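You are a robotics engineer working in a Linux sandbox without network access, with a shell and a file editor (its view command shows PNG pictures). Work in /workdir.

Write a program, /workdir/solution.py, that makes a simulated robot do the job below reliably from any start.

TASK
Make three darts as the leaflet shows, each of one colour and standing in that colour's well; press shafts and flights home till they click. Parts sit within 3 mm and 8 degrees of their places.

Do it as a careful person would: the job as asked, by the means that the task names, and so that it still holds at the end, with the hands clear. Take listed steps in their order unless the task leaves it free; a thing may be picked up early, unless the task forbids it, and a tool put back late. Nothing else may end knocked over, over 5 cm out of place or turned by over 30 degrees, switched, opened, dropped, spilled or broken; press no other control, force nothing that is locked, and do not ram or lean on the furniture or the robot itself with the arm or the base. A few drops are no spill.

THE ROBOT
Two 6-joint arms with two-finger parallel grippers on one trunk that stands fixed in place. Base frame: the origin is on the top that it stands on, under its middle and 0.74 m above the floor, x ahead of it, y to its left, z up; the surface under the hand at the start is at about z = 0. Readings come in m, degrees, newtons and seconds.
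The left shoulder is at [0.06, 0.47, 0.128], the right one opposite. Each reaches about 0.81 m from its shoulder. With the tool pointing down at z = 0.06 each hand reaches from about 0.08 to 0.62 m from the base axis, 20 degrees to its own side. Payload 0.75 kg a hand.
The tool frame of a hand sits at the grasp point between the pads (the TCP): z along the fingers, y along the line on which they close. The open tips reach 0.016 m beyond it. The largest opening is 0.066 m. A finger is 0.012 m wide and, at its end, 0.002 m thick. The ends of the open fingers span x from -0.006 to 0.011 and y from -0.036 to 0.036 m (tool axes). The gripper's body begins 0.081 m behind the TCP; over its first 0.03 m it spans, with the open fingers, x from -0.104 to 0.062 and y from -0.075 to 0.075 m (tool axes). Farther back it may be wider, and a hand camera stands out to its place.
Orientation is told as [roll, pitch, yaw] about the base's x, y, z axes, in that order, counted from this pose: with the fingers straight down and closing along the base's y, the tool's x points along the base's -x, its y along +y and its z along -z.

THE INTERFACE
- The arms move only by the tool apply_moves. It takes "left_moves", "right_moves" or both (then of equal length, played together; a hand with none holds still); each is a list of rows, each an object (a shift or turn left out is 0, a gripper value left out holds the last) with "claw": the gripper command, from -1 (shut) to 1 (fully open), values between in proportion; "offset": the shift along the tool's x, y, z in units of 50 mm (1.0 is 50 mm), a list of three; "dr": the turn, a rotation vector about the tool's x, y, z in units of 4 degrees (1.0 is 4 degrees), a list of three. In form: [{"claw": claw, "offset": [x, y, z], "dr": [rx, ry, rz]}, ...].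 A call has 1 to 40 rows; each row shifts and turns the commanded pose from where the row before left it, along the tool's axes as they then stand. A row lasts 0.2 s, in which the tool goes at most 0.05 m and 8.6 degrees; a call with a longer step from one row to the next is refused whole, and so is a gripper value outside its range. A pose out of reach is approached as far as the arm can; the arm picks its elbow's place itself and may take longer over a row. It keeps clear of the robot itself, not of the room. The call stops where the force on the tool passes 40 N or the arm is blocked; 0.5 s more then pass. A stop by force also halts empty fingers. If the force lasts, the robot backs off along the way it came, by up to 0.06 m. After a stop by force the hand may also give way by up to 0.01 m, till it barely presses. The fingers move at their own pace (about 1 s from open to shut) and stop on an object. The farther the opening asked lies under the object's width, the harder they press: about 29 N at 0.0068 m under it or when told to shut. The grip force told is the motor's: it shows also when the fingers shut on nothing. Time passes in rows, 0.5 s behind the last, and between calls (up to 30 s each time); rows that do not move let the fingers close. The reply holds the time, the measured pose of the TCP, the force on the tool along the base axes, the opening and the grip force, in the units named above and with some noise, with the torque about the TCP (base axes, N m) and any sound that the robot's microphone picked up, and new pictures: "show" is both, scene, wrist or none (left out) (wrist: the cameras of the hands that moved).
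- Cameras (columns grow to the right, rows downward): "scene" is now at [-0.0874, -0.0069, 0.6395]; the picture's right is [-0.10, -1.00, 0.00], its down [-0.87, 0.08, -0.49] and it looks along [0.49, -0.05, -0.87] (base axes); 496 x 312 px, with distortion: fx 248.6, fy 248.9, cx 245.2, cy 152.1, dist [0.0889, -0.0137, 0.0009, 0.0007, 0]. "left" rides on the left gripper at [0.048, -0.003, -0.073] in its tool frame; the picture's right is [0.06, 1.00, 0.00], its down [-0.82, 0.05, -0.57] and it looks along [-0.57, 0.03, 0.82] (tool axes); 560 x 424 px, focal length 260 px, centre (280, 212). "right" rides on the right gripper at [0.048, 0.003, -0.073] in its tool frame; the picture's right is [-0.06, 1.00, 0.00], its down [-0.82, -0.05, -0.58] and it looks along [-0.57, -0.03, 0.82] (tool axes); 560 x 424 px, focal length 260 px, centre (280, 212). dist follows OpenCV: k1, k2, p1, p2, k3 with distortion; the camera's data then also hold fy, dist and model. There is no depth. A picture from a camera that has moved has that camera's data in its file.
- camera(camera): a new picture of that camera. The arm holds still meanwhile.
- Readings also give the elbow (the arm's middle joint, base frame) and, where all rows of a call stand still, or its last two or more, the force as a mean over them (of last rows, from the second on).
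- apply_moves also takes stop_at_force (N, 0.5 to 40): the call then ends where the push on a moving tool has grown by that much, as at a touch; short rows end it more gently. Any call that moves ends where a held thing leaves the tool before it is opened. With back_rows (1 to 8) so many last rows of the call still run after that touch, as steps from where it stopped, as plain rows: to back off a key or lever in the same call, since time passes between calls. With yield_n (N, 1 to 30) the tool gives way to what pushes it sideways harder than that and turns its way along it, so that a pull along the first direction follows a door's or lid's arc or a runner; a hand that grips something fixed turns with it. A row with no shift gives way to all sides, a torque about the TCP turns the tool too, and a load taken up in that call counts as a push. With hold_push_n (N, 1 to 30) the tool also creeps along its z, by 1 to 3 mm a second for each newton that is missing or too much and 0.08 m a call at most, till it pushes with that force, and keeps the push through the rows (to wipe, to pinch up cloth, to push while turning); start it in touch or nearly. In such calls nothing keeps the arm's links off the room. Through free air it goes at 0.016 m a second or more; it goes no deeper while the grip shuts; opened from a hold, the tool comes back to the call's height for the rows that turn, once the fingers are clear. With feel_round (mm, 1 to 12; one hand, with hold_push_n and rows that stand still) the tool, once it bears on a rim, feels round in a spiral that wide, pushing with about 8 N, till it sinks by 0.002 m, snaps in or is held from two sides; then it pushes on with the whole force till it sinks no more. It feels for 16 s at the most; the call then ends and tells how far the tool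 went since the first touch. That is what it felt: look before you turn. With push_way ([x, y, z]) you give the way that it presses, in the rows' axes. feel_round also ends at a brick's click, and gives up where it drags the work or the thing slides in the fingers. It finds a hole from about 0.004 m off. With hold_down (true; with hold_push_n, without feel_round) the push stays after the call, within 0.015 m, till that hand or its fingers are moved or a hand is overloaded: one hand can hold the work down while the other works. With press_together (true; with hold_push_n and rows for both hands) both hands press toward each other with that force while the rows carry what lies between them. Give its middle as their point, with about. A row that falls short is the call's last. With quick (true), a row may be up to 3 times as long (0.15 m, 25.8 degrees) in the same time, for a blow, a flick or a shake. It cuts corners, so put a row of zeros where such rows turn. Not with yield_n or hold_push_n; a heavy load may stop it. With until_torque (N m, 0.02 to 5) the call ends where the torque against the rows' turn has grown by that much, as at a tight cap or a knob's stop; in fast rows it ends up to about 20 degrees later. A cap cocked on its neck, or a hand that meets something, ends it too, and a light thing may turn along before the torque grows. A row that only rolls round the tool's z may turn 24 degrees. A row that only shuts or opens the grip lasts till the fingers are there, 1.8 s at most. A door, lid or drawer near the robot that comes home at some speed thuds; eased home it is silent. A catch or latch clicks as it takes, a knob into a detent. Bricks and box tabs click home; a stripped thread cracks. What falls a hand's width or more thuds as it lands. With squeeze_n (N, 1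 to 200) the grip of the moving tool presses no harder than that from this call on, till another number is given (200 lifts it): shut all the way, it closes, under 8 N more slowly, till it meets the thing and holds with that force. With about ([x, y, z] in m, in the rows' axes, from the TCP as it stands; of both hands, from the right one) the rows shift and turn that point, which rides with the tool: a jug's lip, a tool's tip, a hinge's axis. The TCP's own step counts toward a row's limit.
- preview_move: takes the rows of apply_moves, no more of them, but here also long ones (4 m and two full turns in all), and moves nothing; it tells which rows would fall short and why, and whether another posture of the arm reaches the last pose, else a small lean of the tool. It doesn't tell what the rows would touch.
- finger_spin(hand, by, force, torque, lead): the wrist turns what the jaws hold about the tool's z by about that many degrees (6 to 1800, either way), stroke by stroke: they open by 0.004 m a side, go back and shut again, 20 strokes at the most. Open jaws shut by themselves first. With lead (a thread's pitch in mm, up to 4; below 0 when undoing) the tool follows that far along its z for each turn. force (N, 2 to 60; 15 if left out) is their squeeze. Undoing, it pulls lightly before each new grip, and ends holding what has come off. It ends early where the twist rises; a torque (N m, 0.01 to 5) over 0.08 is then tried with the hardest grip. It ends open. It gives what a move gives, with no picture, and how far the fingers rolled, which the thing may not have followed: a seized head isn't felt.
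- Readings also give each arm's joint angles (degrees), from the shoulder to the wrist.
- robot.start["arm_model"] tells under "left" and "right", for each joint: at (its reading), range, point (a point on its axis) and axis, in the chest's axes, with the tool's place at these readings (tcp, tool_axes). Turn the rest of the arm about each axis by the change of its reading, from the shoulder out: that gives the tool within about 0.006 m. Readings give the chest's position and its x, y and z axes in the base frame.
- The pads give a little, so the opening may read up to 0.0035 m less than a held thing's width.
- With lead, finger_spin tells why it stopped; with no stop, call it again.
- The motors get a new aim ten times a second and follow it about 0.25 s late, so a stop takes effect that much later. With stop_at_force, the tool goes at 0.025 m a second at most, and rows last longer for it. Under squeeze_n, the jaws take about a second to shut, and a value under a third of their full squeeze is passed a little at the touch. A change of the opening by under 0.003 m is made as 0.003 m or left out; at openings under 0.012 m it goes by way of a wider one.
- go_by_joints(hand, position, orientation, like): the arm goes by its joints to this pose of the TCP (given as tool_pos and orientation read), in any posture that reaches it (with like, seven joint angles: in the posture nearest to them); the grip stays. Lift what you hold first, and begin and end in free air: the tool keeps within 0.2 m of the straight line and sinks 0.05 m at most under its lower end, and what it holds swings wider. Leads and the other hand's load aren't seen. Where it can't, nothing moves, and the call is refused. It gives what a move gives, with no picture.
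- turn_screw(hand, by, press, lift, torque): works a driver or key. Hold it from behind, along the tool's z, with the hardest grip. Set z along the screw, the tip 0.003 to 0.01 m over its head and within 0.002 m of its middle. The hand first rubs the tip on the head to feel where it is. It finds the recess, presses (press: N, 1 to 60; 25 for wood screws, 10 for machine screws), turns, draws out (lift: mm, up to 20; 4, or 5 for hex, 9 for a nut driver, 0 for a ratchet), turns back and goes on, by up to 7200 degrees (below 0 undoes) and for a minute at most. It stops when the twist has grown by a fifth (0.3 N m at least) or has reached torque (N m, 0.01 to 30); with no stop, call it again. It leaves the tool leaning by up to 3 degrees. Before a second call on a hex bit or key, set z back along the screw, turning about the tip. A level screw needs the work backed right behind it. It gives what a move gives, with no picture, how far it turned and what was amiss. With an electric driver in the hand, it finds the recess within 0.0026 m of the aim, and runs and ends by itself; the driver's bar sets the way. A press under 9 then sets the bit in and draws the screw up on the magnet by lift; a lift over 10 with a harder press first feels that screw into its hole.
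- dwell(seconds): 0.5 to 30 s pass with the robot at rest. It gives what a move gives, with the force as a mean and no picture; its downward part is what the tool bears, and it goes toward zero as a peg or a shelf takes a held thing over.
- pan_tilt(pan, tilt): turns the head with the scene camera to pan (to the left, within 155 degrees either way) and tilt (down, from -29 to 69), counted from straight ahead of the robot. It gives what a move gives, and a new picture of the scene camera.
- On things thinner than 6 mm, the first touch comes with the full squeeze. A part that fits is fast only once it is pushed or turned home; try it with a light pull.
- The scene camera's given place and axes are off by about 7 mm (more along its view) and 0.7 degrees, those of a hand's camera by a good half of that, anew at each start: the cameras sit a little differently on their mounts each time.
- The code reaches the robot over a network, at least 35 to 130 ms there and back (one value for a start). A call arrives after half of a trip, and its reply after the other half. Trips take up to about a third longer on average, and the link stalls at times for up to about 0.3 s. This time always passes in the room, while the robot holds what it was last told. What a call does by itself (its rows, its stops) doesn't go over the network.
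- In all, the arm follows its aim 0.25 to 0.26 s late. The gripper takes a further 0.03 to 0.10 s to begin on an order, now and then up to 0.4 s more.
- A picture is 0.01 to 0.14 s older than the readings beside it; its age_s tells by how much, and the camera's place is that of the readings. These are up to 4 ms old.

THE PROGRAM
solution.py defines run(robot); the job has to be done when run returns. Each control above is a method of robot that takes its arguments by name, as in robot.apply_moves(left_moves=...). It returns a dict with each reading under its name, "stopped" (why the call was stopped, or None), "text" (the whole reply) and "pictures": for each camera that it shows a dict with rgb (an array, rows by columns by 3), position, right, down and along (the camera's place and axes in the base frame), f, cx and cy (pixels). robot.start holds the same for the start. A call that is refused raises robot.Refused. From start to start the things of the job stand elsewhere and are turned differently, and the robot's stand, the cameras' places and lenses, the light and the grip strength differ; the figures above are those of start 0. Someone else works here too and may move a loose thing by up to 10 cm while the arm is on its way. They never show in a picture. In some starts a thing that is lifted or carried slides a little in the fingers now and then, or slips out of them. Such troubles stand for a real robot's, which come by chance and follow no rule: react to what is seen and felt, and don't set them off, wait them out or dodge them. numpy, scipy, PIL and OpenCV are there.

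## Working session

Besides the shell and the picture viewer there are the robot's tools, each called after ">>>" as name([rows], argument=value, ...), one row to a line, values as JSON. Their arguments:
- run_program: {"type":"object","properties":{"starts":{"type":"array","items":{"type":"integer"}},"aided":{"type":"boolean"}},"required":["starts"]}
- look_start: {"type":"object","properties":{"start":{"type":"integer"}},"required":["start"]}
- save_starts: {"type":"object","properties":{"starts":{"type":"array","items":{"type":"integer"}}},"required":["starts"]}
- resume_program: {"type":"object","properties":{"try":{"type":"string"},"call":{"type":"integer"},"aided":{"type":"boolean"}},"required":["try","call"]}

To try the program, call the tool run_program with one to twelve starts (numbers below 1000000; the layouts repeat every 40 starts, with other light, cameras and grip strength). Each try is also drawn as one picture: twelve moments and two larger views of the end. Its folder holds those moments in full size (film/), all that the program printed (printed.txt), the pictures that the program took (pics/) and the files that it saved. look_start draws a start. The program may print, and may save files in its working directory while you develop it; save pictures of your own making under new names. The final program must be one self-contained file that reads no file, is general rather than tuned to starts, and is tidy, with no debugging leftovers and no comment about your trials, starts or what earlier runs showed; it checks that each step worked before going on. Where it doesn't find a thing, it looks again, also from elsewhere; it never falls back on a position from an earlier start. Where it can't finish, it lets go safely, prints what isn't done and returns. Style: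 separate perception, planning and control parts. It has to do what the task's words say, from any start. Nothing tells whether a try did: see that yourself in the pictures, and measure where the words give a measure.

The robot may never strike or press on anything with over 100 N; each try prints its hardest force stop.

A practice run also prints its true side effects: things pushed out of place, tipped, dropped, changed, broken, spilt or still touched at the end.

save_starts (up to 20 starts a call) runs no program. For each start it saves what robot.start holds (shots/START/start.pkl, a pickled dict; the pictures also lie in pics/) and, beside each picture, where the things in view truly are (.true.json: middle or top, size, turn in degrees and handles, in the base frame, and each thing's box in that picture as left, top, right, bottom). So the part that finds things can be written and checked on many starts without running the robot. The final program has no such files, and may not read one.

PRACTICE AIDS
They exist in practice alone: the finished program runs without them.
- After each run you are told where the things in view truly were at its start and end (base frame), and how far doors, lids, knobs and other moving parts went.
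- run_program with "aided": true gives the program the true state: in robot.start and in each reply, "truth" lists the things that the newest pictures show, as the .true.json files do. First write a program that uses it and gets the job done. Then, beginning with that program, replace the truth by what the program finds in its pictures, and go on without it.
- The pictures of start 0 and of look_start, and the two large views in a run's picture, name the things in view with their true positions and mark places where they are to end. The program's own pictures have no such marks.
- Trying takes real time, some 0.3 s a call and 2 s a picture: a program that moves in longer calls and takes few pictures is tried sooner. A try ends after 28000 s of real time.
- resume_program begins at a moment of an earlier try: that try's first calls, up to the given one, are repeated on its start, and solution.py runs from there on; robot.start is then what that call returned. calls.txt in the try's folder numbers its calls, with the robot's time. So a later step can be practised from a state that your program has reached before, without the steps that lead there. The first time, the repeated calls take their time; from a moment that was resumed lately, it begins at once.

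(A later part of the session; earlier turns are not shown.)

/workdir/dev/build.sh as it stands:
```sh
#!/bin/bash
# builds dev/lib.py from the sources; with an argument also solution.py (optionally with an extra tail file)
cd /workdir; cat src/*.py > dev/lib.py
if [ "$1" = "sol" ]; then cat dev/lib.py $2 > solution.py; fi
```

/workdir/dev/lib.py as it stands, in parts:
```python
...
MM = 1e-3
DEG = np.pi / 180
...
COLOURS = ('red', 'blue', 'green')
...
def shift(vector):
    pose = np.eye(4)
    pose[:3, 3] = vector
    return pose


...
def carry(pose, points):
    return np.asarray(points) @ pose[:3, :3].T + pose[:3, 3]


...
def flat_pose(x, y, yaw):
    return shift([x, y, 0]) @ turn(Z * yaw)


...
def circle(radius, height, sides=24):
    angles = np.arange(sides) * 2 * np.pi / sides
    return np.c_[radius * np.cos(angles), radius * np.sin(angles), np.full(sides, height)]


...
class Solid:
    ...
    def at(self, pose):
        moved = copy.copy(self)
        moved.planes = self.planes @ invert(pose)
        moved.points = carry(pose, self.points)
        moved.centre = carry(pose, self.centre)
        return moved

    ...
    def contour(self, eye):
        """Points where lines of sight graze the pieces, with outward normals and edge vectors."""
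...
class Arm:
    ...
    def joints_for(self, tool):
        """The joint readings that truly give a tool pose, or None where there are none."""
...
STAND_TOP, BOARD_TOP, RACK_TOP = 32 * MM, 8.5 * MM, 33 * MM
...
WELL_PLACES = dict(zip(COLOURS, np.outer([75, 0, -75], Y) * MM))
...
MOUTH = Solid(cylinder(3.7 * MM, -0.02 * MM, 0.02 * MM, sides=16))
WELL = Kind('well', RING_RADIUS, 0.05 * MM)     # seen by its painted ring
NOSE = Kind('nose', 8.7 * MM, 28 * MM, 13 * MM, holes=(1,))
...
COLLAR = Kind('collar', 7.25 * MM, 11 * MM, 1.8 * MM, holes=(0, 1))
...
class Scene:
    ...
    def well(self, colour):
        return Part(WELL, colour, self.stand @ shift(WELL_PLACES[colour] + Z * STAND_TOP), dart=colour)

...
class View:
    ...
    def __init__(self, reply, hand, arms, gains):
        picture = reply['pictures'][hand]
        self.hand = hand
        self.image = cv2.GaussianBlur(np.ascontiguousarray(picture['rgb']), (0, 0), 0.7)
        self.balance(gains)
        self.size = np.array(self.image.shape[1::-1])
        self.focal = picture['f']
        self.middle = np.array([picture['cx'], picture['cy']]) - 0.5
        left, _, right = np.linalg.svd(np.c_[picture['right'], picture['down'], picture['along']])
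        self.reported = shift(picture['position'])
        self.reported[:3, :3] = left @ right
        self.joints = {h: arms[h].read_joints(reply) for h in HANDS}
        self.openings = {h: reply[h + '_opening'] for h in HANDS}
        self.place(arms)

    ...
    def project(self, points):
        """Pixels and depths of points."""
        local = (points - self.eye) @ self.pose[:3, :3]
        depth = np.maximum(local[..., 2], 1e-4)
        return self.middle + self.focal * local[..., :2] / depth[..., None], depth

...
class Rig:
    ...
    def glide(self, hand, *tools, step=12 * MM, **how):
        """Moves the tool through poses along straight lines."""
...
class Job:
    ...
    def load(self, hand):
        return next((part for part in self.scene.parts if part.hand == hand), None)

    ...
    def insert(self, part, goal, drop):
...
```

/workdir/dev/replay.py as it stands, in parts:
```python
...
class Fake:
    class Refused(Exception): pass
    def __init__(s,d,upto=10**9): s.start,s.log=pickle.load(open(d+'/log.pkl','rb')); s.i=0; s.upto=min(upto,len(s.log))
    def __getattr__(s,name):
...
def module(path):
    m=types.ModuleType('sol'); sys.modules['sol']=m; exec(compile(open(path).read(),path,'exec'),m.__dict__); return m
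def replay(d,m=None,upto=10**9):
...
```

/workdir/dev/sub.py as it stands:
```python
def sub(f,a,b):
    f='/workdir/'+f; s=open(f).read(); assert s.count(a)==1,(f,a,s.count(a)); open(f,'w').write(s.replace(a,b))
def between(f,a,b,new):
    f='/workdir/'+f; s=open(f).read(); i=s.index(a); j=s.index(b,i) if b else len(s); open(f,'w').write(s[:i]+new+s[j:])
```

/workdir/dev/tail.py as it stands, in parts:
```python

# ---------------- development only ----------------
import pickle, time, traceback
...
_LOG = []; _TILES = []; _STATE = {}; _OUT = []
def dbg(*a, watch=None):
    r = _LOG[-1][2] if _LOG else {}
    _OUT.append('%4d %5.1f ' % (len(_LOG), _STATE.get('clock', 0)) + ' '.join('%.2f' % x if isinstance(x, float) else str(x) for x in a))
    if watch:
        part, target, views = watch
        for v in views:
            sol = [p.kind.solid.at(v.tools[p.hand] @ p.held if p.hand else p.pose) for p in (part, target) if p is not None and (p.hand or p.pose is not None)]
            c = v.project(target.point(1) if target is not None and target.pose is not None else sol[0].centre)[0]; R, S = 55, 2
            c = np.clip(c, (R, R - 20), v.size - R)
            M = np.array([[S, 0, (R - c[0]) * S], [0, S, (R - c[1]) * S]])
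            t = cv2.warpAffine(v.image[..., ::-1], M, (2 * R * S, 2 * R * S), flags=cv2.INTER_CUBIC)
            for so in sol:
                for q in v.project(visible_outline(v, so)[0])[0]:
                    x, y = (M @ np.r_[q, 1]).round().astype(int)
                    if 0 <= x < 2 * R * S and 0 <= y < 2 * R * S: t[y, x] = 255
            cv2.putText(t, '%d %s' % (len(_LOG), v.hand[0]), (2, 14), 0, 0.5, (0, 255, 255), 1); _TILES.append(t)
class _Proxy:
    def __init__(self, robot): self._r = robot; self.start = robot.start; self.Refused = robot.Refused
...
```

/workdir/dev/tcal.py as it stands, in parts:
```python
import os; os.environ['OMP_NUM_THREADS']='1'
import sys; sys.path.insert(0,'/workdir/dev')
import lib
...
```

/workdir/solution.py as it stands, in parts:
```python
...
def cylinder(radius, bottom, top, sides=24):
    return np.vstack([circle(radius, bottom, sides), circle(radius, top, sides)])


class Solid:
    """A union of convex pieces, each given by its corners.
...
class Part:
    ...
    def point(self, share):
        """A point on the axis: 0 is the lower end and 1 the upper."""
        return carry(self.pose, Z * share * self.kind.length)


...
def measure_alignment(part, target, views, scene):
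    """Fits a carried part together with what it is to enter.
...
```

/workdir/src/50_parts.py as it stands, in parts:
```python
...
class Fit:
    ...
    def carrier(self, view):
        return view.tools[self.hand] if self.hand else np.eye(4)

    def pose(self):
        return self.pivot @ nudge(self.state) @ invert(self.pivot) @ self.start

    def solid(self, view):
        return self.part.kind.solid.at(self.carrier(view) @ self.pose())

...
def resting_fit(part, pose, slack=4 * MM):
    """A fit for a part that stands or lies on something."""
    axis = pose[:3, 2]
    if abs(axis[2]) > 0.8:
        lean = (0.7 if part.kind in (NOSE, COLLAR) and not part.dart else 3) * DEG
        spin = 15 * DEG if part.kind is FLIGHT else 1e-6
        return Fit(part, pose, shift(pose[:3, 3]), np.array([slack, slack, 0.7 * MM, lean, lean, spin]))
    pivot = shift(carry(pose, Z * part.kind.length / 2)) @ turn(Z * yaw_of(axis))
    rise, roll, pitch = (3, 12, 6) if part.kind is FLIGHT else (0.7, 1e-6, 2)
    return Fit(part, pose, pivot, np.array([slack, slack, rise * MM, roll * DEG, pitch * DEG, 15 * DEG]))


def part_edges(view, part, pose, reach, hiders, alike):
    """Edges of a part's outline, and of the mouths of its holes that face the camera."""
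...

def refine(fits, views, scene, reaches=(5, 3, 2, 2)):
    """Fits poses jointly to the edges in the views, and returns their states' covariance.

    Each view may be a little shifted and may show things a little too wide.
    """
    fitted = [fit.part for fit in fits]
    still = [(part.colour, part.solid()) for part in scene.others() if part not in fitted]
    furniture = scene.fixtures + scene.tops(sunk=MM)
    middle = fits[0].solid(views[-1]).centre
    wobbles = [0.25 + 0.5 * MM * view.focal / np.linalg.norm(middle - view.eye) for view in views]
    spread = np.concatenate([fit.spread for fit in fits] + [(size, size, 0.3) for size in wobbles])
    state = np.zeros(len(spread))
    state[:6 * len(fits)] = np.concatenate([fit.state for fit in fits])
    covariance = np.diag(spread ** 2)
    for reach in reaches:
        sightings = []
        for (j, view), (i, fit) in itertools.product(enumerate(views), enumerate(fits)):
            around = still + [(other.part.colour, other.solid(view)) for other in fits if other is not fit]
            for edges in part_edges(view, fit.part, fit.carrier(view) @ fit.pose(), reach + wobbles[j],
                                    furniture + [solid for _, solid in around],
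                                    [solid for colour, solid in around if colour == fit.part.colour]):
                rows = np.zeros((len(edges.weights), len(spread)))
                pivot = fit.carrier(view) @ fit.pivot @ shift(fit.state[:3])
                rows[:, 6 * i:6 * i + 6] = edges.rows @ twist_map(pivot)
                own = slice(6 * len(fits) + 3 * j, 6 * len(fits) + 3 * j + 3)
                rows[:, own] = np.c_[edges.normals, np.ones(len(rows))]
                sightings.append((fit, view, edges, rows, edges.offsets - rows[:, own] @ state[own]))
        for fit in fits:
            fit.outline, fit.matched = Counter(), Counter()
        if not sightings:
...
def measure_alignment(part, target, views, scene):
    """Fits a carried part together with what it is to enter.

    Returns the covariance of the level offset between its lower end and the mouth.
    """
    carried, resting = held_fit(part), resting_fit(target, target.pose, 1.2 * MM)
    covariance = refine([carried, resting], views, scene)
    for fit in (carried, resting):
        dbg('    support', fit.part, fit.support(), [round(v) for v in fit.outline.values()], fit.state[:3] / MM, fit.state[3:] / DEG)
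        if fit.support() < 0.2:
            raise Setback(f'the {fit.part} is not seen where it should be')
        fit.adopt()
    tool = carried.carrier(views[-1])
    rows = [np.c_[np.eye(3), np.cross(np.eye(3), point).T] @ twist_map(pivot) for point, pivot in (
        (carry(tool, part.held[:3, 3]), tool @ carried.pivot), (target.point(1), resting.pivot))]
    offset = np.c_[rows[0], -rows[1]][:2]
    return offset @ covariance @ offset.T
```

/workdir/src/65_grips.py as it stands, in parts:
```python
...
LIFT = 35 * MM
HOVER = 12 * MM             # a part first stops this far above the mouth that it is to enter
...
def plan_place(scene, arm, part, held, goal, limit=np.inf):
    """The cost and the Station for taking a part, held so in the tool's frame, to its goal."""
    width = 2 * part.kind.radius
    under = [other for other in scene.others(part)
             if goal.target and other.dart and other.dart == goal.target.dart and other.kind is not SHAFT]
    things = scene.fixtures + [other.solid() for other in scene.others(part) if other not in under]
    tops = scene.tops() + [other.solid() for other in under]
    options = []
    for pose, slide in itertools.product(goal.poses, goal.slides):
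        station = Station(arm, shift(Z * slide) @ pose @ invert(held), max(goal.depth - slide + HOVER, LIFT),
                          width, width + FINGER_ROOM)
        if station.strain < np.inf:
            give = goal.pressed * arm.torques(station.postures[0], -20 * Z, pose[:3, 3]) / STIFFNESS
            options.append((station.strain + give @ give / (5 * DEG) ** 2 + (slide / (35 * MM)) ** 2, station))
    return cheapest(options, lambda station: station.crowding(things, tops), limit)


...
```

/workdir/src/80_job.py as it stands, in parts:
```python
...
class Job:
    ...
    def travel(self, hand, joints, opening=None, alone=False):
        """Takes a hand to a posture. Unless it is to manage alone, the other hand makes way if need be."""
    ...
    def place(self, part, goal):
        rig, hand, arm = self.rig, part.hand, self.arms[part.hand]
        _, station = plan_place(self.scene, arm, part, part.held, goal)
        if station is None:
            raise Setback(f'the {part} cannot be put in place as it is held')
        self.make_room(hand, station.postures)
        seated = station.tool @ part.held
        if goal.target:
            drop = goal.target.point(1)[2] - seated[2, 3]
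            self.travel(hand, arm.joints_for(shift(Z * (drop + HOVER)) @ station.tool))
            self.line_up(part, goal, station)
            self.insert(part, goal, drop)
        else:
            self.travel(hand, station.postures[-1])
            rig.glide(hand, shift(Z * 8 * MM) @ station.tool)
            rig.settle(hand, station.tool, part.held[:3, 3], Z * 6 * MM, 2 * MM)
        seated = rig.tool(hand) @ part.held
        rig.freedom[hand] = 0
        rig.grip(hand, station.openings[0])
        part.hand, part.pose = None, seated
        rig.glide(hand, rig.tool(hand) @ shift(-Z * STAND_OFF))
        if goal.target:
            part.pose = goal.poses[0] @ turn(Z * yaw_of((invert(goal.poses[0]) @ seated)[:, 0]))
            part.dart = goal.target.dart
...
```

View /workdir/tmp/a.png

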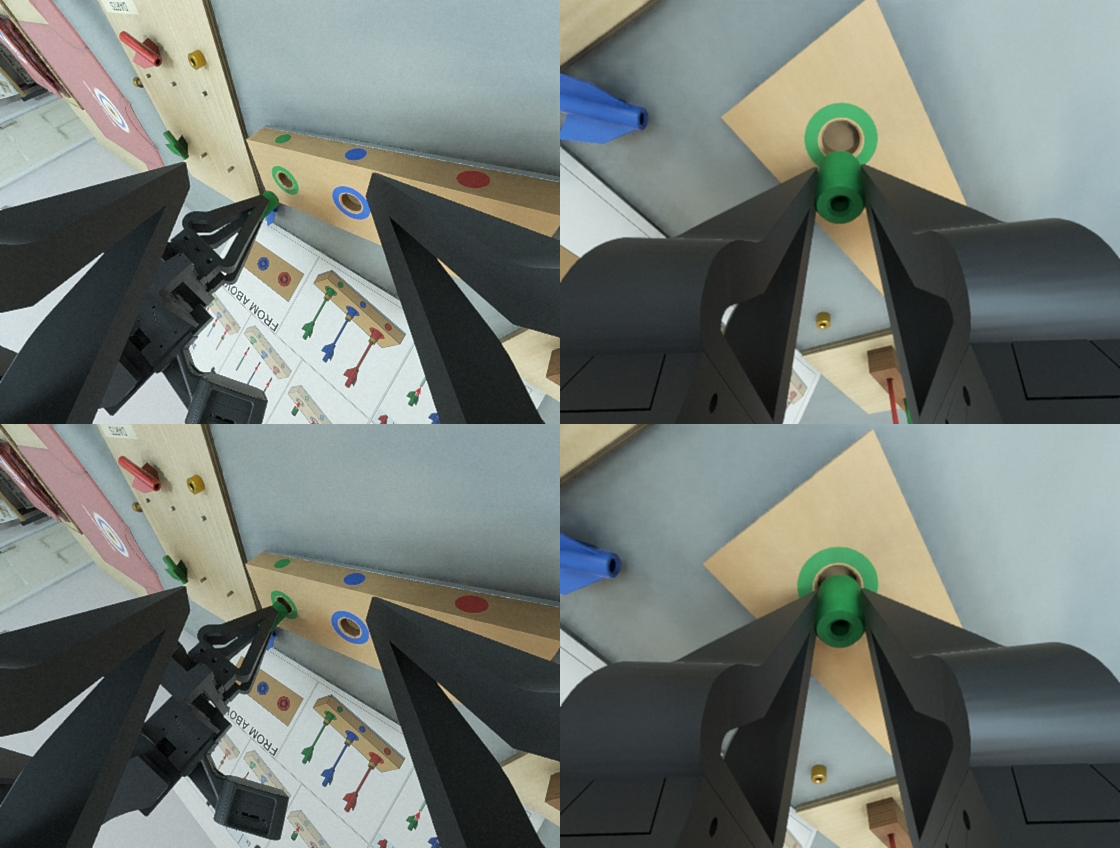

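```bash
cd /workdir && cat > tmp/e.py <<'E'
from sub import *
f='src/50_parts.py'
sub(f,'''        lean = (0.7 if part.kind in (NOSE, COLLAR) and not part.dart else 3) * DEG
''','''        lean = (0.7 if part.kind is WELL or part.kind.holes and not part.dart else 3) * DEG
''')
sub(f,"np.array([slack, slack, 0.7 * MM, lean, lean, spin]))","np.array([slack, slack, MM, lean, lean, spin]))")
sub(f,'''    furniture = scene.fixtures + scene.tops(sunk=MM)
''','''    rings = [(colour, scene.well(colour).solid()) for colour in COLOURS]
    tops = scene.tops(sunk=MM)
''')
sub(f,'''            for edges in part_edges(view, fit.part, fit.carrier(view) @ fit.pose(), reach + wobbles[j],
                                    furniture + [solid for _, solid in around],
                                    [solid for colour, solid in around if colour == fit.part.colour]):
''','''            hiders = scene.fixtures + [solid for _, solid in around]
            if fit.part.kind is not WELL:
                hiders, around = hiders + tops, around + rings
            for edges in part_edges(view, fit.part, fit.carrier(view) @ fit.pose(), reach + wobbles[j], hiders,
                                    [solid for colour, solid in around if colour == fit.part.colour]):
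''')
sub(f,"def refine(fits, views, scene, reaches=(5, 3, 2, 2)):","def refine(fits, views, scene, reaches=(5, 3, 2, 2), wobble=0.5 * MM):")
sub(f,"0.25 + 0.5 * MM * view.focal","0.25 + wobble * view.focal")
sub(f,"covariance = refine([carried, resting], views, scene)","covariance = refine([carried, resting], views, scene, wobble=MM)")
f='src/80_job.py'
sub(f,'''            self.travel(hand, arm.joints_for(shift(Z * (drop + HOVER)) @ station.tool))
''','''            self.travel(hand, station.postures[-1])
            rig.glide(hand, shift(Z * (drop + HOVER)) @ station.tool)
''')
f='src/65_grips.py'
sub(f,"max(goal.depth - slide + HOVER, LIFT),","max(goal.depth - slide + 2.5 * HOVER, LIFT),")
E
PYTHONPATH=dev python tmp/e.py && dev/build.sh sol dev/tail.py
cat > dev/tr.sh <<'E'
#!/bin/bash
# shows the trace of the newest run (or the given one), lines a..b
d=$(ls -d /workdir/runs/*${1}* | tail -1); grep -v '^  File\|^    [a-z~]\|^ *~\|^$' $d/trace.txt | sed -n "${2:-1},${3:-400}p"
E
chmod +x dev/tr.sh
```

```text
(no output)
```

>>> run_program(starts=[7], aided=true)

```text
start 7: the program ran to its end; ended at 214 s after 151 calls; force stops 0; side effects: dt shaft green is still touched; picture: runs/020_start7/film.png
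truly, at the start (base frame, m): dart stand middle [0.299, -0.002, 0.016], turned -82.0 degrees; red dart nose middle [0.211, 0.289, 0.023], turned 94.0 degrees; brass collar middle [0.412, 0.097, 0.006], turned -40.0 degrees; blue dart nose middle [0.383, 0.361, 0.023], turned 157.0 degrees; green dart nose middle [0.199, 0.013, 0.014], turned 62.0 degrees; brass collar middle [0.272, -0.396, 0.007], turned 4.0 degrees; red dart shaft middle [0.379, 0.195, 0.071], turned -91.0 degrees; red dart flight middle [0.208, -0.278, 0.023], turned -28.0 degrees; blue dart shaft middle [0.381, 0.324, 0.071], turned -91.0 degrees; blue dart flight middle [0.419, -0.145, 0.014], turned 46.0 degrees; green dart shaft middle [0.38, 0.259, 0.071], turned -91.0 degrees; green dart flight middle [0.354, -0.325, 0.023], turned -76.0 degrees; shaft board middle [0.32, 0.261, 0.017], turned -91.0 degrees; flight board middle [0.312, -0.271, 0.011], turned -91.0 degrees; dart leaflet middle [0.562, -0.009, 0.133], turned -91.0 degrees
truly, at the end (base frame, m): dart stand middle [0.299, -0.002, 0.016], turned -82.0 degrees; red dart nose middle [0.289, 0.072, 0.036], turned 102.0 degrees; brass collar middle [0.412, 0.097, 0.006], turned -40.0 degrees; blue dart nose middle [0.299, -0.002, 0.036], turned 165.0 degrees; brass collar middle [0.215, -0.189, 0.015], turned -10.0 degrees; green dart nose middle [0.308, -0.079, 0.039], turned 64.0 degrees; red dart shaft middle [0.379, 0.194, 0.071], turned -91.0 degrees; red dart flight middle [0.208, -0.278, 0.023], turned -28.0 degrees; blue dart flight middle [0.419, -0.145, 0.014], turned 46.0 degrees; green dart shaft middle [0.302, -0.078, 0.123], turned -22.0 degrees; green dart flight middle [0.354, -0.325, 0.023], turned -76.0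 degrees; flight board middle [0.312, -0.271, 0.011], turned -91.0 degrees; dart leaflet middle [0.562, -0.009, 0.133], turned -91.0 degrees; shaft board middle [0.32, 0.26, 0.017], turned -91.0 degrees
~~~~~~~~~^^^^^^^^^^^^^^^^^^^^^
  File "solution.py", line 1715, in line_up
    rig.settle(hand, self.aligned(part, goal, height), part.held[:3, 3], Z * 8 * MM, np.array([0.55, 0.55, 2]) * MM)
    ~~~~~~~~~~^^^^^^^^^^^^^^^^^^^^^^^^^^^^^^^^^^^^^^^^^^^^^^^^^^^^^^^^^^^^^^^^^^^^^^^^^^^^^^^^^^^^^^^^^^^^^^^^^^^^^^
  File "solution.py", line 1536, in settle
    self.glide(hand, *approach, freedom=0.6)
    ~~~~~~~~~~^^^^^^^^^^^^^^^^^^^^^^^^^^^^^^
  File "solution.py", line 1525, in glide
    raise Setback(f'the {hand} hand cannot reach that far')
<run_path>.Setback: the left hand cannot reach that far
```

```bash
cd /workdir && dev/tr.sh 020 | cut -c1-170
```

```text
  55  61.3 green nose by right cost 0.0 tilt 0.00
  56  61.3   travel right 1 [73.9 32.7 72.  -0.2 74.2 30.2]
  58  73.0   pick correction [-0.7 -0.8 -0.9] [ 0.1 -0.4  0. ]
  60  76.1    settle [ 1.5 -1.3  0.1]
  61  77.9    settle [-0.6 -0.4 -1.9]
  62  79.7    settle [-0.4 -0.4 -0.8]
  63  80.9   grip 16.00 24.00
  65  82.1   travel right 2 [57.6 24.6 82.  -0.1 72.6  6.1]
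  68  85.1   travel left 2 [-69.6   7.1 113.3 -33.   27.9 -32.9]
  70  91.1     support green nose 0.78 [27, 9] [-0.2 -0.1  0.6] [ 0.2 -0.4 -0. ]
  70  91.1     support green well 0.97 [40, 29] [-0.6  0.9 -1.2] [ 0.  -0.1 -0. ]
  70  91.1   line up [ 0.6 -1.  16.2] lean 0.9 sd [0.4 0.4]
  71  93.0    settle [ 0.1 -0.1  1.3]
  72  93.8     support green nose 0.94 [28, 2] [ 0.4 -0.  -1.2] [ 0.2  1.2 -0. ]
  72  93.8     support green well 0.97 [35, 22] [-0.  -0.6  0.3] [ 0.1  0.  -0. ]
  72  93.8   line up [0.4 0.4 3.5] lean 0.6 sd [0.3 0.5]
  72  93.8    in [0.4 0.4 3.5] [0.9, 0.9, 3.3] []
  73  95.1    in [ 0.7  1.2 -4.3] [0.3, 1.8, 6.2] []
  74  96.1    in [ 0.7  1.  -4.8] [1.1, 1.0, 14.4] []
  77 100.3   placed 0.48 [-4.1 -0.3  2. ] [ 2.2 -4.5  0. ] top [303.1 -79.6  51.9]
  77 100.3 blue nose by left cost 3.1 tilt 24.00
  78 100.3   travel left 3 [ -2.1   2.5 120.7 -27.2  59.7 101.3]
  80 107.1   pick correction [ 0.1 -0.   0.1] [ 0.2 -0.1  0. ]
  82 110.1    settle [ 0.3 -0.9 -0.6]
  83 111.3   grip 16.70 24.20
  85 112.5   travel right 1 [ 22. -10.  94.   0.  92.   0.]
  87 115.1   travel left 3 [-60.3  24.1  86.  -10.4  49.   26.5]
  90 121.0   travel right 1 [  30.8   41.6   54.7   47.3   99.5 -105.8]
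  92 127.2     support blue nose 0.84 [32, 14] [-0.5  0.  -0.7] [ 0.1 -0.3 -0.1]
  92 127.2     support blue well 0.98 [57, 26] [-0.2 -0.2 -1.1] [-0.  0.  0.]
  92 127.2   line up [-0.8 -0.1 13. ] lean 0.7 sd [0.1 0.4]
  93 129.1    settle [ 1.3 -0.1  3.4]
  94 131.0    settle [0.7 0.4 2.2]
  95 132.8    settle [-0.5 -0.7  0.4]
  96 134.6    settle [ 0.6 -0.3  0.9]
  97 135.4     support blue nose 0.84 [27, 8] [-0.2 -0.  -0.8] [-0.3  0.   0.1]
  97 135.4     support blue well 0.97 [52, 24] [ 0.1  0.1 -0.2] [0.1 0.  0. ]
  97 135.4   line up [ 0.8 -0.9  2.8] lean 0.6 sd [0.3 0.6]
  98 137.3    settle [-0.   0.1 -1.4]
  99 138.1     support blue nose 0.89 [27, 7] [-0.2 -0.  -0.5] [-0.1 -0.   0.1]
  99 138.1     support blue well 0.97 [48, 23] [-0.2  0.2  0. ] [0.1 0.  0. ]
  99 138.1   line up [ 0.3 -0.5  1.2] lean 0.2 sd [0.3 0.6]
 100 138.1   travel right 2 [ 49.3  -9.9 133.6  55.7  32.6 -17.7]
 102 144.8     support blue nose 0.88 [7, 27, 7] [ 0.1 -0.  -0.8] [-0.   0.5  0. ]
 102 144.8     support blue well 0.98 [23, 46, 21] [0.2 0.  0. ] [-0.  -0.1  0. ]
 102 144.8   line up [-0.2  1.1 -0.2] lean 1.0 sd [0.2 0.4]
 103 146.7    settle [-0.5  0.2 -0.6]
 104 147.5     support blue nose 0.85 [7, 27, 8] [-0.4 -0.  -0.4] [-0.   0.1  0. ]
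 104 147.5     support blue well 0.98 [23, 50, 22] [ 0.1 -0.1 -0.1] [ 0.1 -0.1 -0. ]
 104 147.5   line up [-0.6  0.   2.4] lean 0.3 sd [0.3 0.4]
 104 147.5    in [-0.6  0.   2.4] [-2.0, 0.0, 2.1] []
 105 149.0    in [-0.1 -1.  -2.9] [-0.1, -1.1, 3.9] []
 106 150.0    in [-0.2 -0.9 -7.2] [1.2, -1.9, 3.2] []
 109 153.2   placed 0.94 [-0.4  0.5 -2.6] [ 0.7 -0.1  0. ] top [299.3  -3.7  47.4]
 109 153.2 red nose by left cost 0.0 tilt 0.00
 110 153.2   travel left 1 [-51.2 -14.2 134.6   1.8  60.4  21.6]
 112 156.5   pick correction [ 0.2  0.  -1.3] [ 0.2 -0.2 -0. ]
 114 159.5    settle [-0.6 -0.   1.1]
 115 161.3    settle [-1.1  0.6 -0.4]
 116 163.1    settle [-0.8  0.3 -0.7]
 117 164.3   grip 16.70 24.30
 119 165.5   travel left 1 [-60.6  24.5  82.4   1.7  73.7   5. ]
 122 168.7   travel right 1 [ 50.1  10.1 128.5  99.8  54.6 -23.8]
 124 172.4     support red nose 0.87 [29, 11] [ 0.3  0.  -0.9] [-0.   0.8 -0. ]
 124 172.4     support red well 0.97 [42, 23] [ 0.   0.2 -0.6] [ 0. -0.  0.]
 124 172.4   line up [ 1.2 -1.4 12.4] lean 1.1 sd [0.3 0.5]
 125 174.3    settle [-0.6 -0.6 -0.7]
 126 176.1    settle [-0.6  0.9  0.7]
 127 177.9    settle [-0.1 -0.4  1.2]
 128 178.7     support red nose 0.86 [29, 6] [ 0.1 -0.  -0.6] [ 0.   0.5 -0. ]
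 128 178.7     support red well 0.97 [36, 22] [-0.1  0.4 -0.1] [ 0.2 -0.1 -0. ]
 128 178.7   line up [ 0.1 -1.   3.7] lean 1.1 sd [0.3 0.6]
 129 178.7   travel right 1 [ 69.8   6.4 134.2 146.   33.8 -45.5]
 131 181.9     support red nose 0.88 [7, 29, 3] [ 0.9 -0.  -1.7] [-0.   1.8 -0. ]
 131 181.9     support red well 0.98 [22, 34, 22] [ 0.1 -0.1 -0.1] [ 0.1 -0.1  0. ]
 131 181.9   line up [-0.5  0.2  3.6] lean 0.2 sd [0.3 0.4]
 131 181.9    in [-0.5  0.2  3.6] [0.3, -0.1, 2.3] []
 132 183.4    in [-0.  -0.5 -4.7] [1.0, -1.3, 4.1] []
 133 184.4    in [-0.5 -0.4 -8.8] [-0.3, -0.5, 1.9] []
 136 187.6   placed 0.89 [-1.  -0.6 -3.3] [-1.   1.9  0. ] top [289.9  70.4  46.7]
 136 187.6 green shaft by left cost 0.9 tilt 24.00
 137 187.6   travel left 2 [-22.6  17.   82.7 -16.7  96.1 126.9]
 139 192.5   pick correction [-0.   0.1 -0.3] [ 0.  0. -0.]
 141 195.8    settle [-0.5 -0.7 -0.1]
 142 197.0   grip 4.60 24.00
 144 198.2   travel right 1 [ 22. -10.  94.   0.  92.   0.]
 146 203.6   travel left 2 [-66.8  37.8  42.7  -0.2  77.3  14.4]
 149 208.4   travel right 3 [ 70.  -12.3 135.   38.   25.4  44.3]
 151 213.7     support green shaft 0.88 [66, 81] [ 0.9 -0.  -0.4] [ 0.   0.3 -0. ]
 151 213.7     support green nose 0.79 [15, 19] [ 1.2 -1.2 -0.4] [6.3 3.9 0. ]
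 151 213.7   line up [-0.2  7.6  6.3] lean 6.4 sd [0.2 0.3]
Traceback (most recent call last):
<run_path>.Setback: the left hand cannot reach that far
cpu 20 s, clock 214
```

View /workdir/runs/020_start7/tiles0.png

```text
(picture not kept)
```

```bash
cd /workdir && cat > dev/zoom.py <<'E'
# usage: zoom.py run radius scale cols call:hand[:x,y,z mm | :px,py] ...   (crops of logged pictures)
import sys,pickle,glob,cv2,numpy as np
sys.path.insert(0,'/workdir/dev')
d=sorted(glob.glob('/workdir/runs/*%s*'%sys.argv[1]))[-1]; R=int(sys.argv[2]); S=int(sys.argv[3]); cols=int(sys.argv[4])
start,log=pickle.load(open(d+'/log.pkl','rb')); T=[]
for a in sys.argv[5:]:
    n,h,*c=a.split(':'); h={'l':'left','r':'right'}[h]; p=log[int(n)-1][2]['pictures'][h]; im=p['rgb'][...,::-1]
    if not c: T.append(cv2.resize(im,(2*R*S,2*R*S*424//560))); T[-1]=np.vstack([T[-1],np.zeros((2*R*S-T[-1].shape[0],2*R*S,3),np.uint8)]); continue
    c=np.array(c[0].split(','),float)
    if len(c)==3:
        v=c/1000-np.array(p['position']); c=np.array([p['cx'],p['cy']])+p['f']*np.array([v@p['right'],v@p['down']])/(v@p['along'])
    M=np.array([[S,0,(R-c[0])*S],[0,S,(R-c[1])*S]],float); t=cv2.warpAffine(np.ascontiguousarray(im),M,(2*R*S,2*R*S),flags=cv2.INTER_CUBIC)
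    cv2.putText(t,'%s %s %d,%d'%(n,h[0],*c),(2,14),0,0.5,(0,255,255),1); T.append(t)
T+=[T[0]*0]*(-len(T)%cols); cv2.imwrite('/workdir/tmp/a.png',np.vstack([np.hstack(T[i:i+cols]) for i in range(0,len(T),cols)]))
E
python dev/zoom.py 020 45 5 3 151:r:308,-78,55 151:l:308,-78,60 77:l:308,-78,40 136:r:289,72,40 92:r:299,-2,45 92:l:299,-2,32
```

```text
(no output)
```

View /workdir/tmp/a.png

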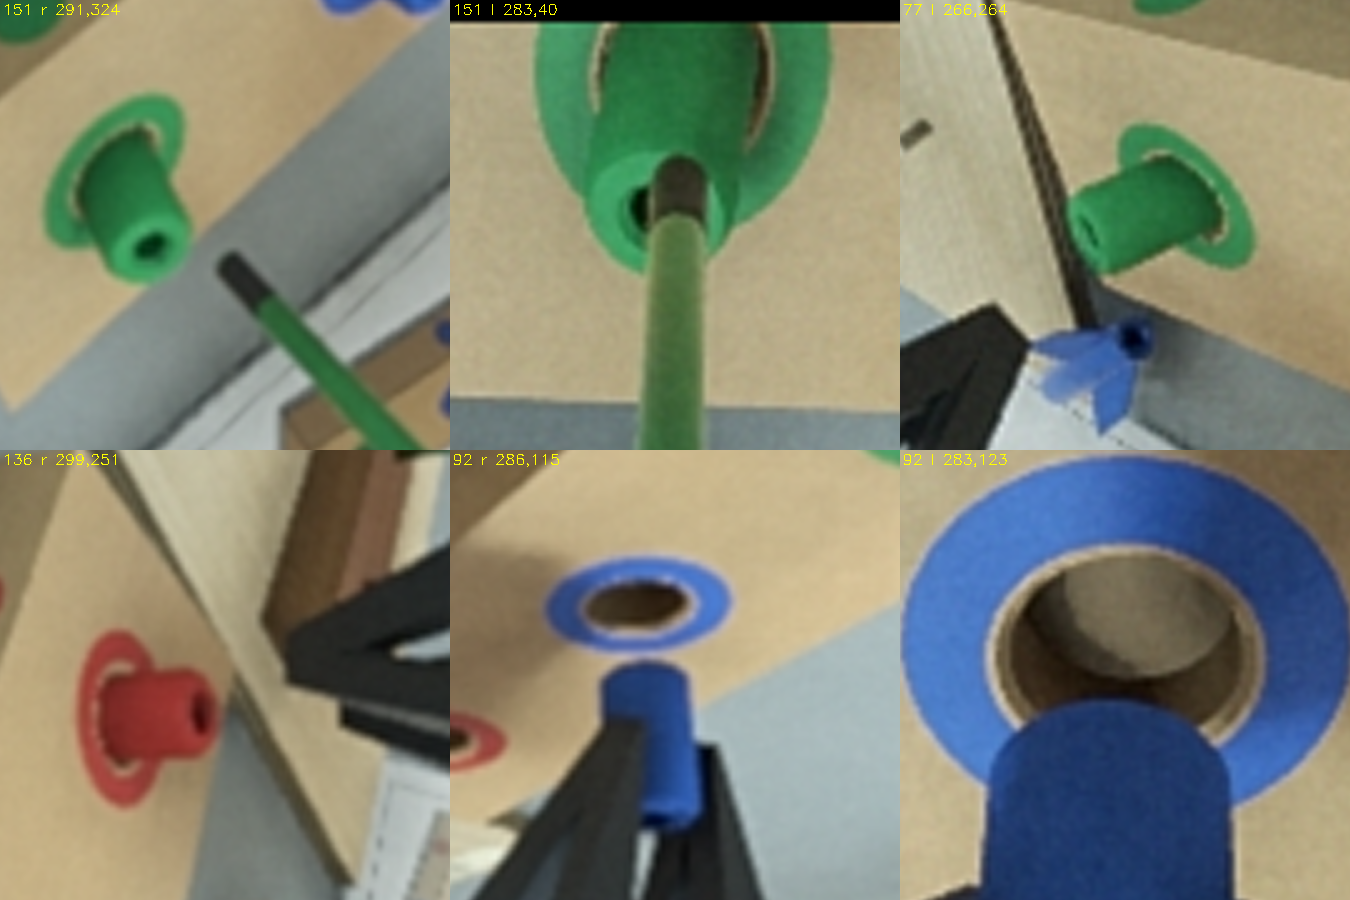

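```bash
cd /workdir && cat dev/replay.py && python - <<'E'
import pickle
start,log=pickle.load(open('runs/020_start7/log.pkl','rb'))
for n in (58,70,72,77,92,97,99,102,104,109,124,128,131,136,151):
    r=log[n-1][2]; t=r.get('truth')
    if n==70: print([x for x in t if 'green dart nose' in x.get('name','')] if isinstance(t,list) else t)
    L=t if isinstance(t,list) else sum(t.values(),[])
    c='green' if n<80 or n>140 else 'blue' if n<110 else 'red'
    print(n,[(x['name'][-5:],x.get('middle'),x.get('size')) for x in L if x['name'].startswith(c) and 'flight' not in x['name'] and (n>140 or 'nose' in x['name'])][:2])
E
```

```text
"""Replays a logged try through the run's own (or the present) program."""
import os; os.environ['OMP_NUM_THREADS']='1'
import sys,pickle,types,numpy as np
np.set_printoptions(precision=1,suppress=True,linewidth=220)
class End(BaseException): pass
class Fake:
    class Refused(Exception): pass
    def __init__(s,d,upto=10**9): s.start,s.log=pickle.load(open(d+'/log.pkl','rb')); s.i=0; s.upto=min(upto,len(s.log))
    def __getattr__(s,name):
        def call(**k):
            if s.i>=s.upto: raise End()
            n,a,r=s.log[s.i]; s.i+=1
            if n!=name: print('replay mismatch at',s.i,n,name); raise End()
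            return r
        return call
def module(path):
    m=types.ModuleType('sol'); sys.modules['sol']=m; exec(compile(open(path).read(),path,'exec'),m.__dict__); return m
def replay(d,m=None,upto=10**9):
    m=m or module(d+'/solution.py'); f=Fake(d,upto); J=[]
    oi=m.Job.__init__
    def init(self,r): oi(self,r); J.append(self)
    m.Job.__init__=init; m.fake=f
    try: m._run(m._Proxy(f))
    except End: pass
    except m.Setback as e: print('Setback',e)
    return m,J[0]
58 [(' nose', None, [0.018, 0.018, 0.028])]
[{'name': 'green dart nose', 'centre': [0.31, -0.077, 0.064], 'size': [0.018, 0.018, 0.028], 'yaw': 70.0, 'tilt': 0, 'foot_top_z': [0.05, 0.078]}]
70 [(' nose', None, [0.018, 0.018, 0.028])]
72 [(' nose', None, [0.018, 0.018, 0.028])]
77 [(' nose', None, [0.018, 0.018, 0.028])]
92 [(' nose', None, [0.018, 0.018, 0.028])]
97 [(' nose', None, [0.018, 0.018, 0.028])]
99 [(' nose', None, [0.018, 0.018, 0.028])]
102 [(' nose', None, [0.018, 0.018, 0.028])]
104 [(' nose', None, [0.018, 0.018, 0.028])]
109 [(' nose', None, [0.018, 0.018, 0.028])]
124 [(' nose', None, [0.018, 0.018, 0.028])]
128 [(' nose', None, [0.018, 0.018, 0.028])]
131 [(' nose', None, [0.018, 0.018, 0.028])]
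136 [(' nose', None, [0.018, 0.018, 0.028])]
151 [(' nose', None, [0.018, 0.018, 0.028]), ('shaft', None, [0.006, 0.006, 0.12])]
```

```bash
cd /workdir && python - <<'E'
s=open('dev/tail.py').read()
s=s.replace("""    if watch:
        part, target, views = watch
""","""    if watch:
        part, target, views = watch
        if r.get('truth'):
            errs = []
            for p in (part, target):
                if p is None or not (p.hand or p.pose is not None): continue
                c = carry(views[-1].tools[p.hand] @ p.held if p.hand else p.pose, Z * p.kind.length / 2)
                if p.kind is WELL:
                    T = [carry(flat_pose(*t['centre'][:2], (t['yaw'] + 90) * DEG), WELL_PLACES[p.colour] + Z * STAND_TOP) for t in r['truth'] if t['name'] == 'dart stand']; tilt = [0]
                else:
                    T = [np.array(t['centre']) for t in r['truth'] if p.kind.name in t['name'] and p.colour in t['name']]; tilt = [t.get('tilt') for t in r['truth'] if p.kind.name in t['name'] and p.colour in t['name']]
                if T: i = np.argmin([np.linalg.norm(c - t) for t in T]); errs.append((c - T[i]) / MM); _OUT[-1] += ' | err %s t%s' % (errs[-1], tilt[i])
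            if len(errs) == 2: _OUT[-1] += ' REL %s' % (errs[0] - errs[1])
""")
open('dev/tail.py','w').write(s)
E
cat > dev/re.py <<'E'
# replays a run with the present sources (only valid while the motions stay the same) and prints matching trace lines
import sys,glob,subprocess
sys.path.insert(0,'/workdir/dev')
from replay import *
d=sorted(glob.glob('/workdir/runs/*%s*'%sys.argv[1]))[-1]
src=open(d+'/solution.py').read().split('# ---------------- development only')[0] if len(sys.argv)>3 and sys.argv[3]=='own' else open('/workdir/dev/lib.py').read()
open('/workdir/tmp/cur.py','w').write(src+open('/workdir/dev/tail.py').read())
m,job=replay(d,module('/workdir/tmp/cur.py'))
import re
for l in m._OUT:
    if re.search(sys.argv[2],l): print(l[:200])
E
mv dev/re.py dev/rerun.py; python dev/rerun.py 020 'line up|placed'
```

```text
Setback the left hand cannot reach that far
  70  91.1   line up [ 0.6 -1.  16.2] lean 0.9 sd [0.4 0.4] | err [-0.5 -1.1 -2.9] t0 | err [-0.6 -1.  -1.2] t0 REL [ 0.1 -0.1 -1.8]
  72  93.8   line up [0.4 0.4 3.5] lean 0.6 sd [0.3 0.5] | err [-0.  -1.4 -3.4] t1 | err [-0.6 -1.6 -0.9] t0 REL [ 0.6  0.2 -2.5]
  77 100.3   placed 0.48 [-4.1 -0.3  2. ] [ 2.2 -4.5  0. ] top [303.1 -79.6  51.9] | err [-3.8 -0.  -1. ] t19 | err [-0.6 -1.6 -0.9] t0 REL [-3.1  1.5 -0.1]
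  92 127.2   line up [-0.8 -0.1 13. ] lean 0.7 sd [0.1 0.4] | err [-0.2 -2.  -2.1] t1 | err [ 0.5 -2.  -1. ] t0 REL [-0.7  0.1 -1. ]
  97 135.4   line up [ 0.8 -0.9  2.8] lean 0.6 sd [0.3 0.6] | err [ 0.2 -3.  -2.4] t1 | err [ 0.6 -2.  -1.2] t0 REL [-0.3 -1.  -1.2]
  99 138.1   line up [ 0.3 -0.5  1.2] lean 0.2 sd [0.3 0.6] | err [ 0.7 -3.3 -2.9] t1 | err [ 0.4 -1.7 -1.2] t0 REL [ 0.3 -1.5 -1.7]
 102 144.8   line up [-0.2  1.1 -0.2] lean 1.0 sd [0.2 0.4] | err [ 0.4 -1.9 -2.3] t2 | err [ 0.6 -1.7 -1.1] t0 REL [-0.2 -0.1 -1.1]
 104 147.5   line up [-0.6  0.   2.4] lean 0.3 sd [0.3 0.4] | err [ 0.1 -2.8 -2.9] t1 | err [ 0.7 -1.9 -1.3] t0 REL [-0.6 -1.  -1.6]
 109 153.2   placed 0.94 [-0.4  0.5 -2.6] [ 0.7 -0.1  0. ] top [299.3  -3.7  47.4] | err [ 0.3 -1.5 -2.6] t0 | err [ 0.7 -1.9 -1.3] t0 REL [-0.4  0.3 -1.3]
 124 172.4   line up [ 1.2 -1.4 12.4] lean 1.1 sd [0.3 0.5] | err [ 0.3 -2.  -3.2] t1 | err [ 1.4 -1.5 -0.6] t0 REL [-1.1 -0.4 -2.6]
 128 178.7   line up [ 0.1 -1.   3.7] lean 1.1 sd [0.3 0.6] | err [ 0.9 -1.7 -4. ] t2 | err [ 1.3 -1.2 -0.6] t0 REL [-0.5 -0.6 -3.3]
 131 181.9   line up [-0.5  0.2  3.6] lean 0.2 sd [0.3 0.4] | err [ 0.4 -1.7 -3. ] t2 | err [ 1.4 -1.2 -0.7] t0 REL [-1.  -0.5 -2.3]
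 136 187.6   placed 0.89 [-1.  -0.6 -3.3] [-1.   1.9  0. ] top [289.9  70.4  46.7] | err [ 0.5 -1.8 -3.3] t0 | err [ 1.4 -1.2 -0.7] t0 REL [-1.  -0.6 -2.6]
 151 213.7   line up [-0.2  7.6  6.3] lean 6.4 sd [0.2 0.3] | err [-0.4 -1.6 -5.6] t5 | err [-1.7 -2.7 -1.5] t19 REL [ 1.3  1.2 -4.1]
```

```bash
cd /workdir && cat > dev/snap.py <<'E'
# collects the inputs of measure_alignment from logged runs
import sys,glob,copy
sys.path.insert(0,'/workdir/dev')
from replay import *
def snaps(tag):
    d=sorted(glob.glob('/workdir/runs/*%s*'%tag))[-1]
    src=open(d+'/solution.py').read().split('# ---------------- development only')[0]
    open('/workdir/tmp/cur.py','w').write(src+open('/workdir/dev/tail.py').read())
    m=module('/workdir/tmp/cur.py'); S=[]; o=m.measure_alignment
    def hook(part,target,views,scene):
        r=o(part,target,views,scene)
        sc=copy.copy(scene); sc.parts=[copy.copy(p) for p in scene.parts]
        cp=lambda p: sc.parts[scene.parts.index(p)] if p in scene.parts else copy.copy(p)
        S.append((len(m._LOG),cp(part),cp(target),list(views),sc,m._LOG[-1][2].get('truth'))); return r
    m.measure_alignment=hook
    m,job=replay(d,m); m.measure_alignment=o
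    return m,job,S
E
cat > tmp/sh.py <<'E'
import sys; sys.path.insert(0,'dev')
from snap import *
m,job,S=snaps('020'); MM=1e-3
S=[s for s in S if s[1].kind is m.NOSE]
def trial(R,r,L,show=False):
    m.WELL.solid=m.Solid(m.cylinder(R*MM,0,0.05*MM,36),spacing=2*MM); m.NOSE.solid=m.Solid(m.cylinder(r*MM,0,L*MM),spacing=2*MM); m.NOSE.length=L*MM
    cost=[];rel=[]
    for n,p,t,views,sc,truth in S:
        p=copy.copy(p); t=copy.copy(t); sc.parts=[q if q.hand is None else p for q in sc.parts]
        rs=[]; o=m.robust_step
        def hook(rows,offsets,weights,state,spread,tol):
            st,c=o(rows,offsets,weights,state,spread,tol); e=offsets-rows@st; rs.append(((weights*np.minimum(e**2,1)).sum()/weights.sum(),(state+st)[12:])); return st,c
        m.robust_step=hook
        for _ in range(3): m.measure_alignment(p,t,views[-2:],sc)
        m.robust_step=o
        c=m.carry(views[-1].tools[p.hand]@p.held,m.Z*L*MM/2); T=[np.array(x['centre']) for x in truth if x['name']==p.colour+' dart nose'][0]
        W=[m.carry(m.flat_pose(*x['centre'][:2],(x['yaw']+90)*m.DEG),m.WELL_PLACES[t.colour]+m.Z*0.032) for x in truth if x['name']=='dart stand'][0]
        cost.append(rs[-1][0]); rel.append(np.r_[((c-T)-(t.point(0)-W))/MM,(t.point(0)-W)[2]/MM,rs[-1][1][2::3]])
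    rel=np.array(rel); print(R,r,L,'cost %.3f'%np.mean(cost),'rel,wellz,width',rel.mean(0).round(2).tolist(),'sd',rel.std(0).round(1).tolist())
for a in [(17.7,8.7,28),(17.7,8.7,26),(17.7,9,28),(17.7,8.5,28),(18,8.7,28),(17.4,8.7,28),(17.4,8.5,26),(17.5,8.7,27)]: trial(*a)
E
python tmp/sh.py
```

```text
Setback the left hand cannot reach that far
17.7 8.7 28 cost 0.075 rel,wellz,width [-0.32, -0.42, -1.76, -1.3, 0.79, -0.11] sd [0.6, 0.5, 0.7, 0.3, 0.3, 0.1]
17.7 8.7 26 cost 0.070 rel,wellz,width [-0.33, -0.43, -0.68, -1.34, 0.79, -0.11] sd [0.6, 0.5, 0.6, 0.3, 0.3, 0.1]
17.7 9 28 cost 0.079 rel,wellz,width [-0.38, -0.11, -1.94, -1.11, 0.7, -0.13] sd [0.6, 0.4, 0.9, 0.3, 0.3, 0.0]
17.7 8.5 28 cost 0.077 rel,wellz,width [-0.35, -0.65, -1.44, -1.48, 0.86, -0.11] sd [0.6, 0.6, 0.7, 0.4, 0.2, 0.1]
18 8.7 28 cost 0.089 rel,wellz,width [-0.33, -0.55, -1.25, -2.37, 0.64, -0.34] sd [0.6, 0.7, 0.6, 0.4, 0.3, 0.1]
17.4 8.7 28 cost 0.079 rel,wellz,width [-0.36, -0.61, -2.18, -0.28, 0.85, 0.03] sd [0.6, 0.5, 1.0, 0.5, 0.2, 0.0]
17.4 8.5 26 cost 0.065 rel,wellz,width [-0.32, -0.57, -1.06, -0.38, 0.92, 0.05] sd [0.6, 0.6, 0.6, 0.4, 0.2, 0.0]
17.5 8.7 27 cost 0.073 rel,wellz,width [-0.33, -0.51, -1.49, -0.67, 0.84, -0.01] sd [0.6, 0.5, 0.7, 0.5, 0.2, 0.0]
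```

```bash
cd /workdir && python - <<'E'
s=open('tmp/sh.py').read()
s=s.replace("def trial(R,r,L,show=False):","def trial(R,r,L,mr,md):\n    m.MOUTH=m.Solid(m.cylinder(mr*MM,-(md+0.02)*MM,-(md-0.02)*MM,16))").replace("print(R,r,L,","print(R,r,L,mr,md,")
s=s[:s.index('for a in [')]+"for a in [(17.7,8.7,28,3.15,1.3),(17.7,8.7,28,3.15,2),(17.7,8.7,28,3.4,1.3),(17.5,8.7,28,3.15,1.3),(17.5,8.7,28,3.15,2),(17.5,8.7,27,3.15,1.3),(17.5,9,28,3.15,1.3),(17.5,8.5,28,3.15,1.3),(17.3,8.7,28,3.15,1.3),(17.5,8.7,28,3.0,1.3)]: trial(*a)\n"
open('tmp/sh.py','w').write(s)
E
python tmp/sh.py
```

```text
Setback the left hand cannot reach that far
17.7 8.7 28 3.15 1.3 cost 0.098 rel,wellz,width [-0.21, -0.3, -2.27, 0.37, -0.37, -0.17] sd [0.9, 0.9, 1.5, 0.8, 0.2, 0.1]
17.7 8.7 28 3.15 2 cost 0.107 rel,wellz,width [-0.15, -0.4, -2.7, 0.2, -0.17, -0.18] sd [0.7, 0.6, 1.2, 0.9, 0.4, 0.0]
17.7 8.7 28 3.4 1.3 cost 0.083 rel,wellz,width [-0.22, -0.38, -2.39, 0.05, -0.09, -0.15] sd [0.6, 0.5, 1.1, 0.5, 0.2, 0.0]
17.5 8.7 28 3.15 1.3 cost 0.116 rel,wellz,width [-0.35, -0.54, -2.36, 0.84, -0.26, -0.1] sd [0.6, 0.6, 1.2, 0.9, 0.2, 0.1]
17.5 8.7 28 3.15 2 cost 0.119 rel,wellz,width [-0.16, -0.35, -2.91, 0.66, -0.04, -0.11] sd [0.7, 0.5, 1.2, 1.0, 0.4, 0.0]
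17.5 8.7 27 3.15 1.3 cost 0.115 rel,wellz,width [-0.2, -0.4, -2.08, 0.82, -0.26, -0.1] sd [0.8, 0.8, 1.4, 0.9, 0.2, 0.1]
17.5 9 28 3.15 1.3 cost 0.126 rel,wellz,width [-0.24, -0.57, -2.95, 0.88, -0.28, -0.11] sd [0.6, 0.8, 1.0, 0.9, 0.2, 0.1]
17.5 8.5 28 3.15 1.3 cost 0.106 rel,wellz,width [-0.23, -0.5, -2.38, 0.85, -0.25, -0.09] sd [0.7, 0.8, 1.3, 0.9, 0.2, 0.1]
17.3 8.7 28 3.15 1.3 cost 0.145 rel,wellz,width [-0.31, -0.77, -2.72, 1.24, -0.15, -0.02] sd [0.6, 0.6, 1.5, 1.1, 0.2, 0.1]
17.5 8.7 28 3.0 1.3 cost 0.132 rel,wellz,width [-0.37, -0.5, -2.21, 0.89, -0.37, -0.1] sd [0.5, 0.4, 1.1, 1.0, 0.2, 0.1]
```

```bash
cd /workdir && cat >> dev/snap.py <<'E'
def tile(m,v,items,centre,R=45,S=5,label=''):
    import cv2
    c=v.project(centre)[0]; M=np.array([[S,0,(R-c[0])*S],[0,S,(R-c[1])*S]])
    t=cv2.warpAffine(np.ascontiguousarray(v.image[...,::-1]),M,(2*R*S,2*R*S),flags=cv2.INTER_CUBIC)
    t=(255*(t/255.)**0.6).astype(np.uint8)
    for so in items:
        for q in v.project(so.contour(v.eye)[0])[0]:
            x,y=(M@np.r_[q,1]).round().astype(int); cv2.circle(t,(int(x),int(y)),1,(255,255,255),-1)
    cv2.putText(t,label,(2,14),0,0.5,(0,255,255),1); return t
def sheet(T,cols,f='/workdir/tmp/a.png'):
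    import cv2
    T=T+[T[0]*0]*(-len(T)%cols); cv2.imwrite(f,np.vstack([np.hstack(T[i:i+cols]) for i in range(0,len(T),cols)]))
E
cat > tmp/sh2.py <<'E'
import sys; sys.path.insert(0,'dev')
from snap import *
m,job,S=snaps('020'); MM=1e-3; T=[]
for n,p,t,views,sc,truth in S:
    if n in (92,124):
        for v in views[-2:]:
            pose=v.tools[p.hand]@p.held
            T.append(tile(m,v,[p.kind.solid.at(pose),t.solid(),m.MOUTH.at(pose@m.shift(m.Z*0.028))],m.carry(pose,m.Z*0.008),*((75,4) if v.hand==p.hand else (30,10)),label=str(n)))
sheet(T,2)
E
python tmp/sh2.py
```

```text
Setback the left hand cannot reach that far
```

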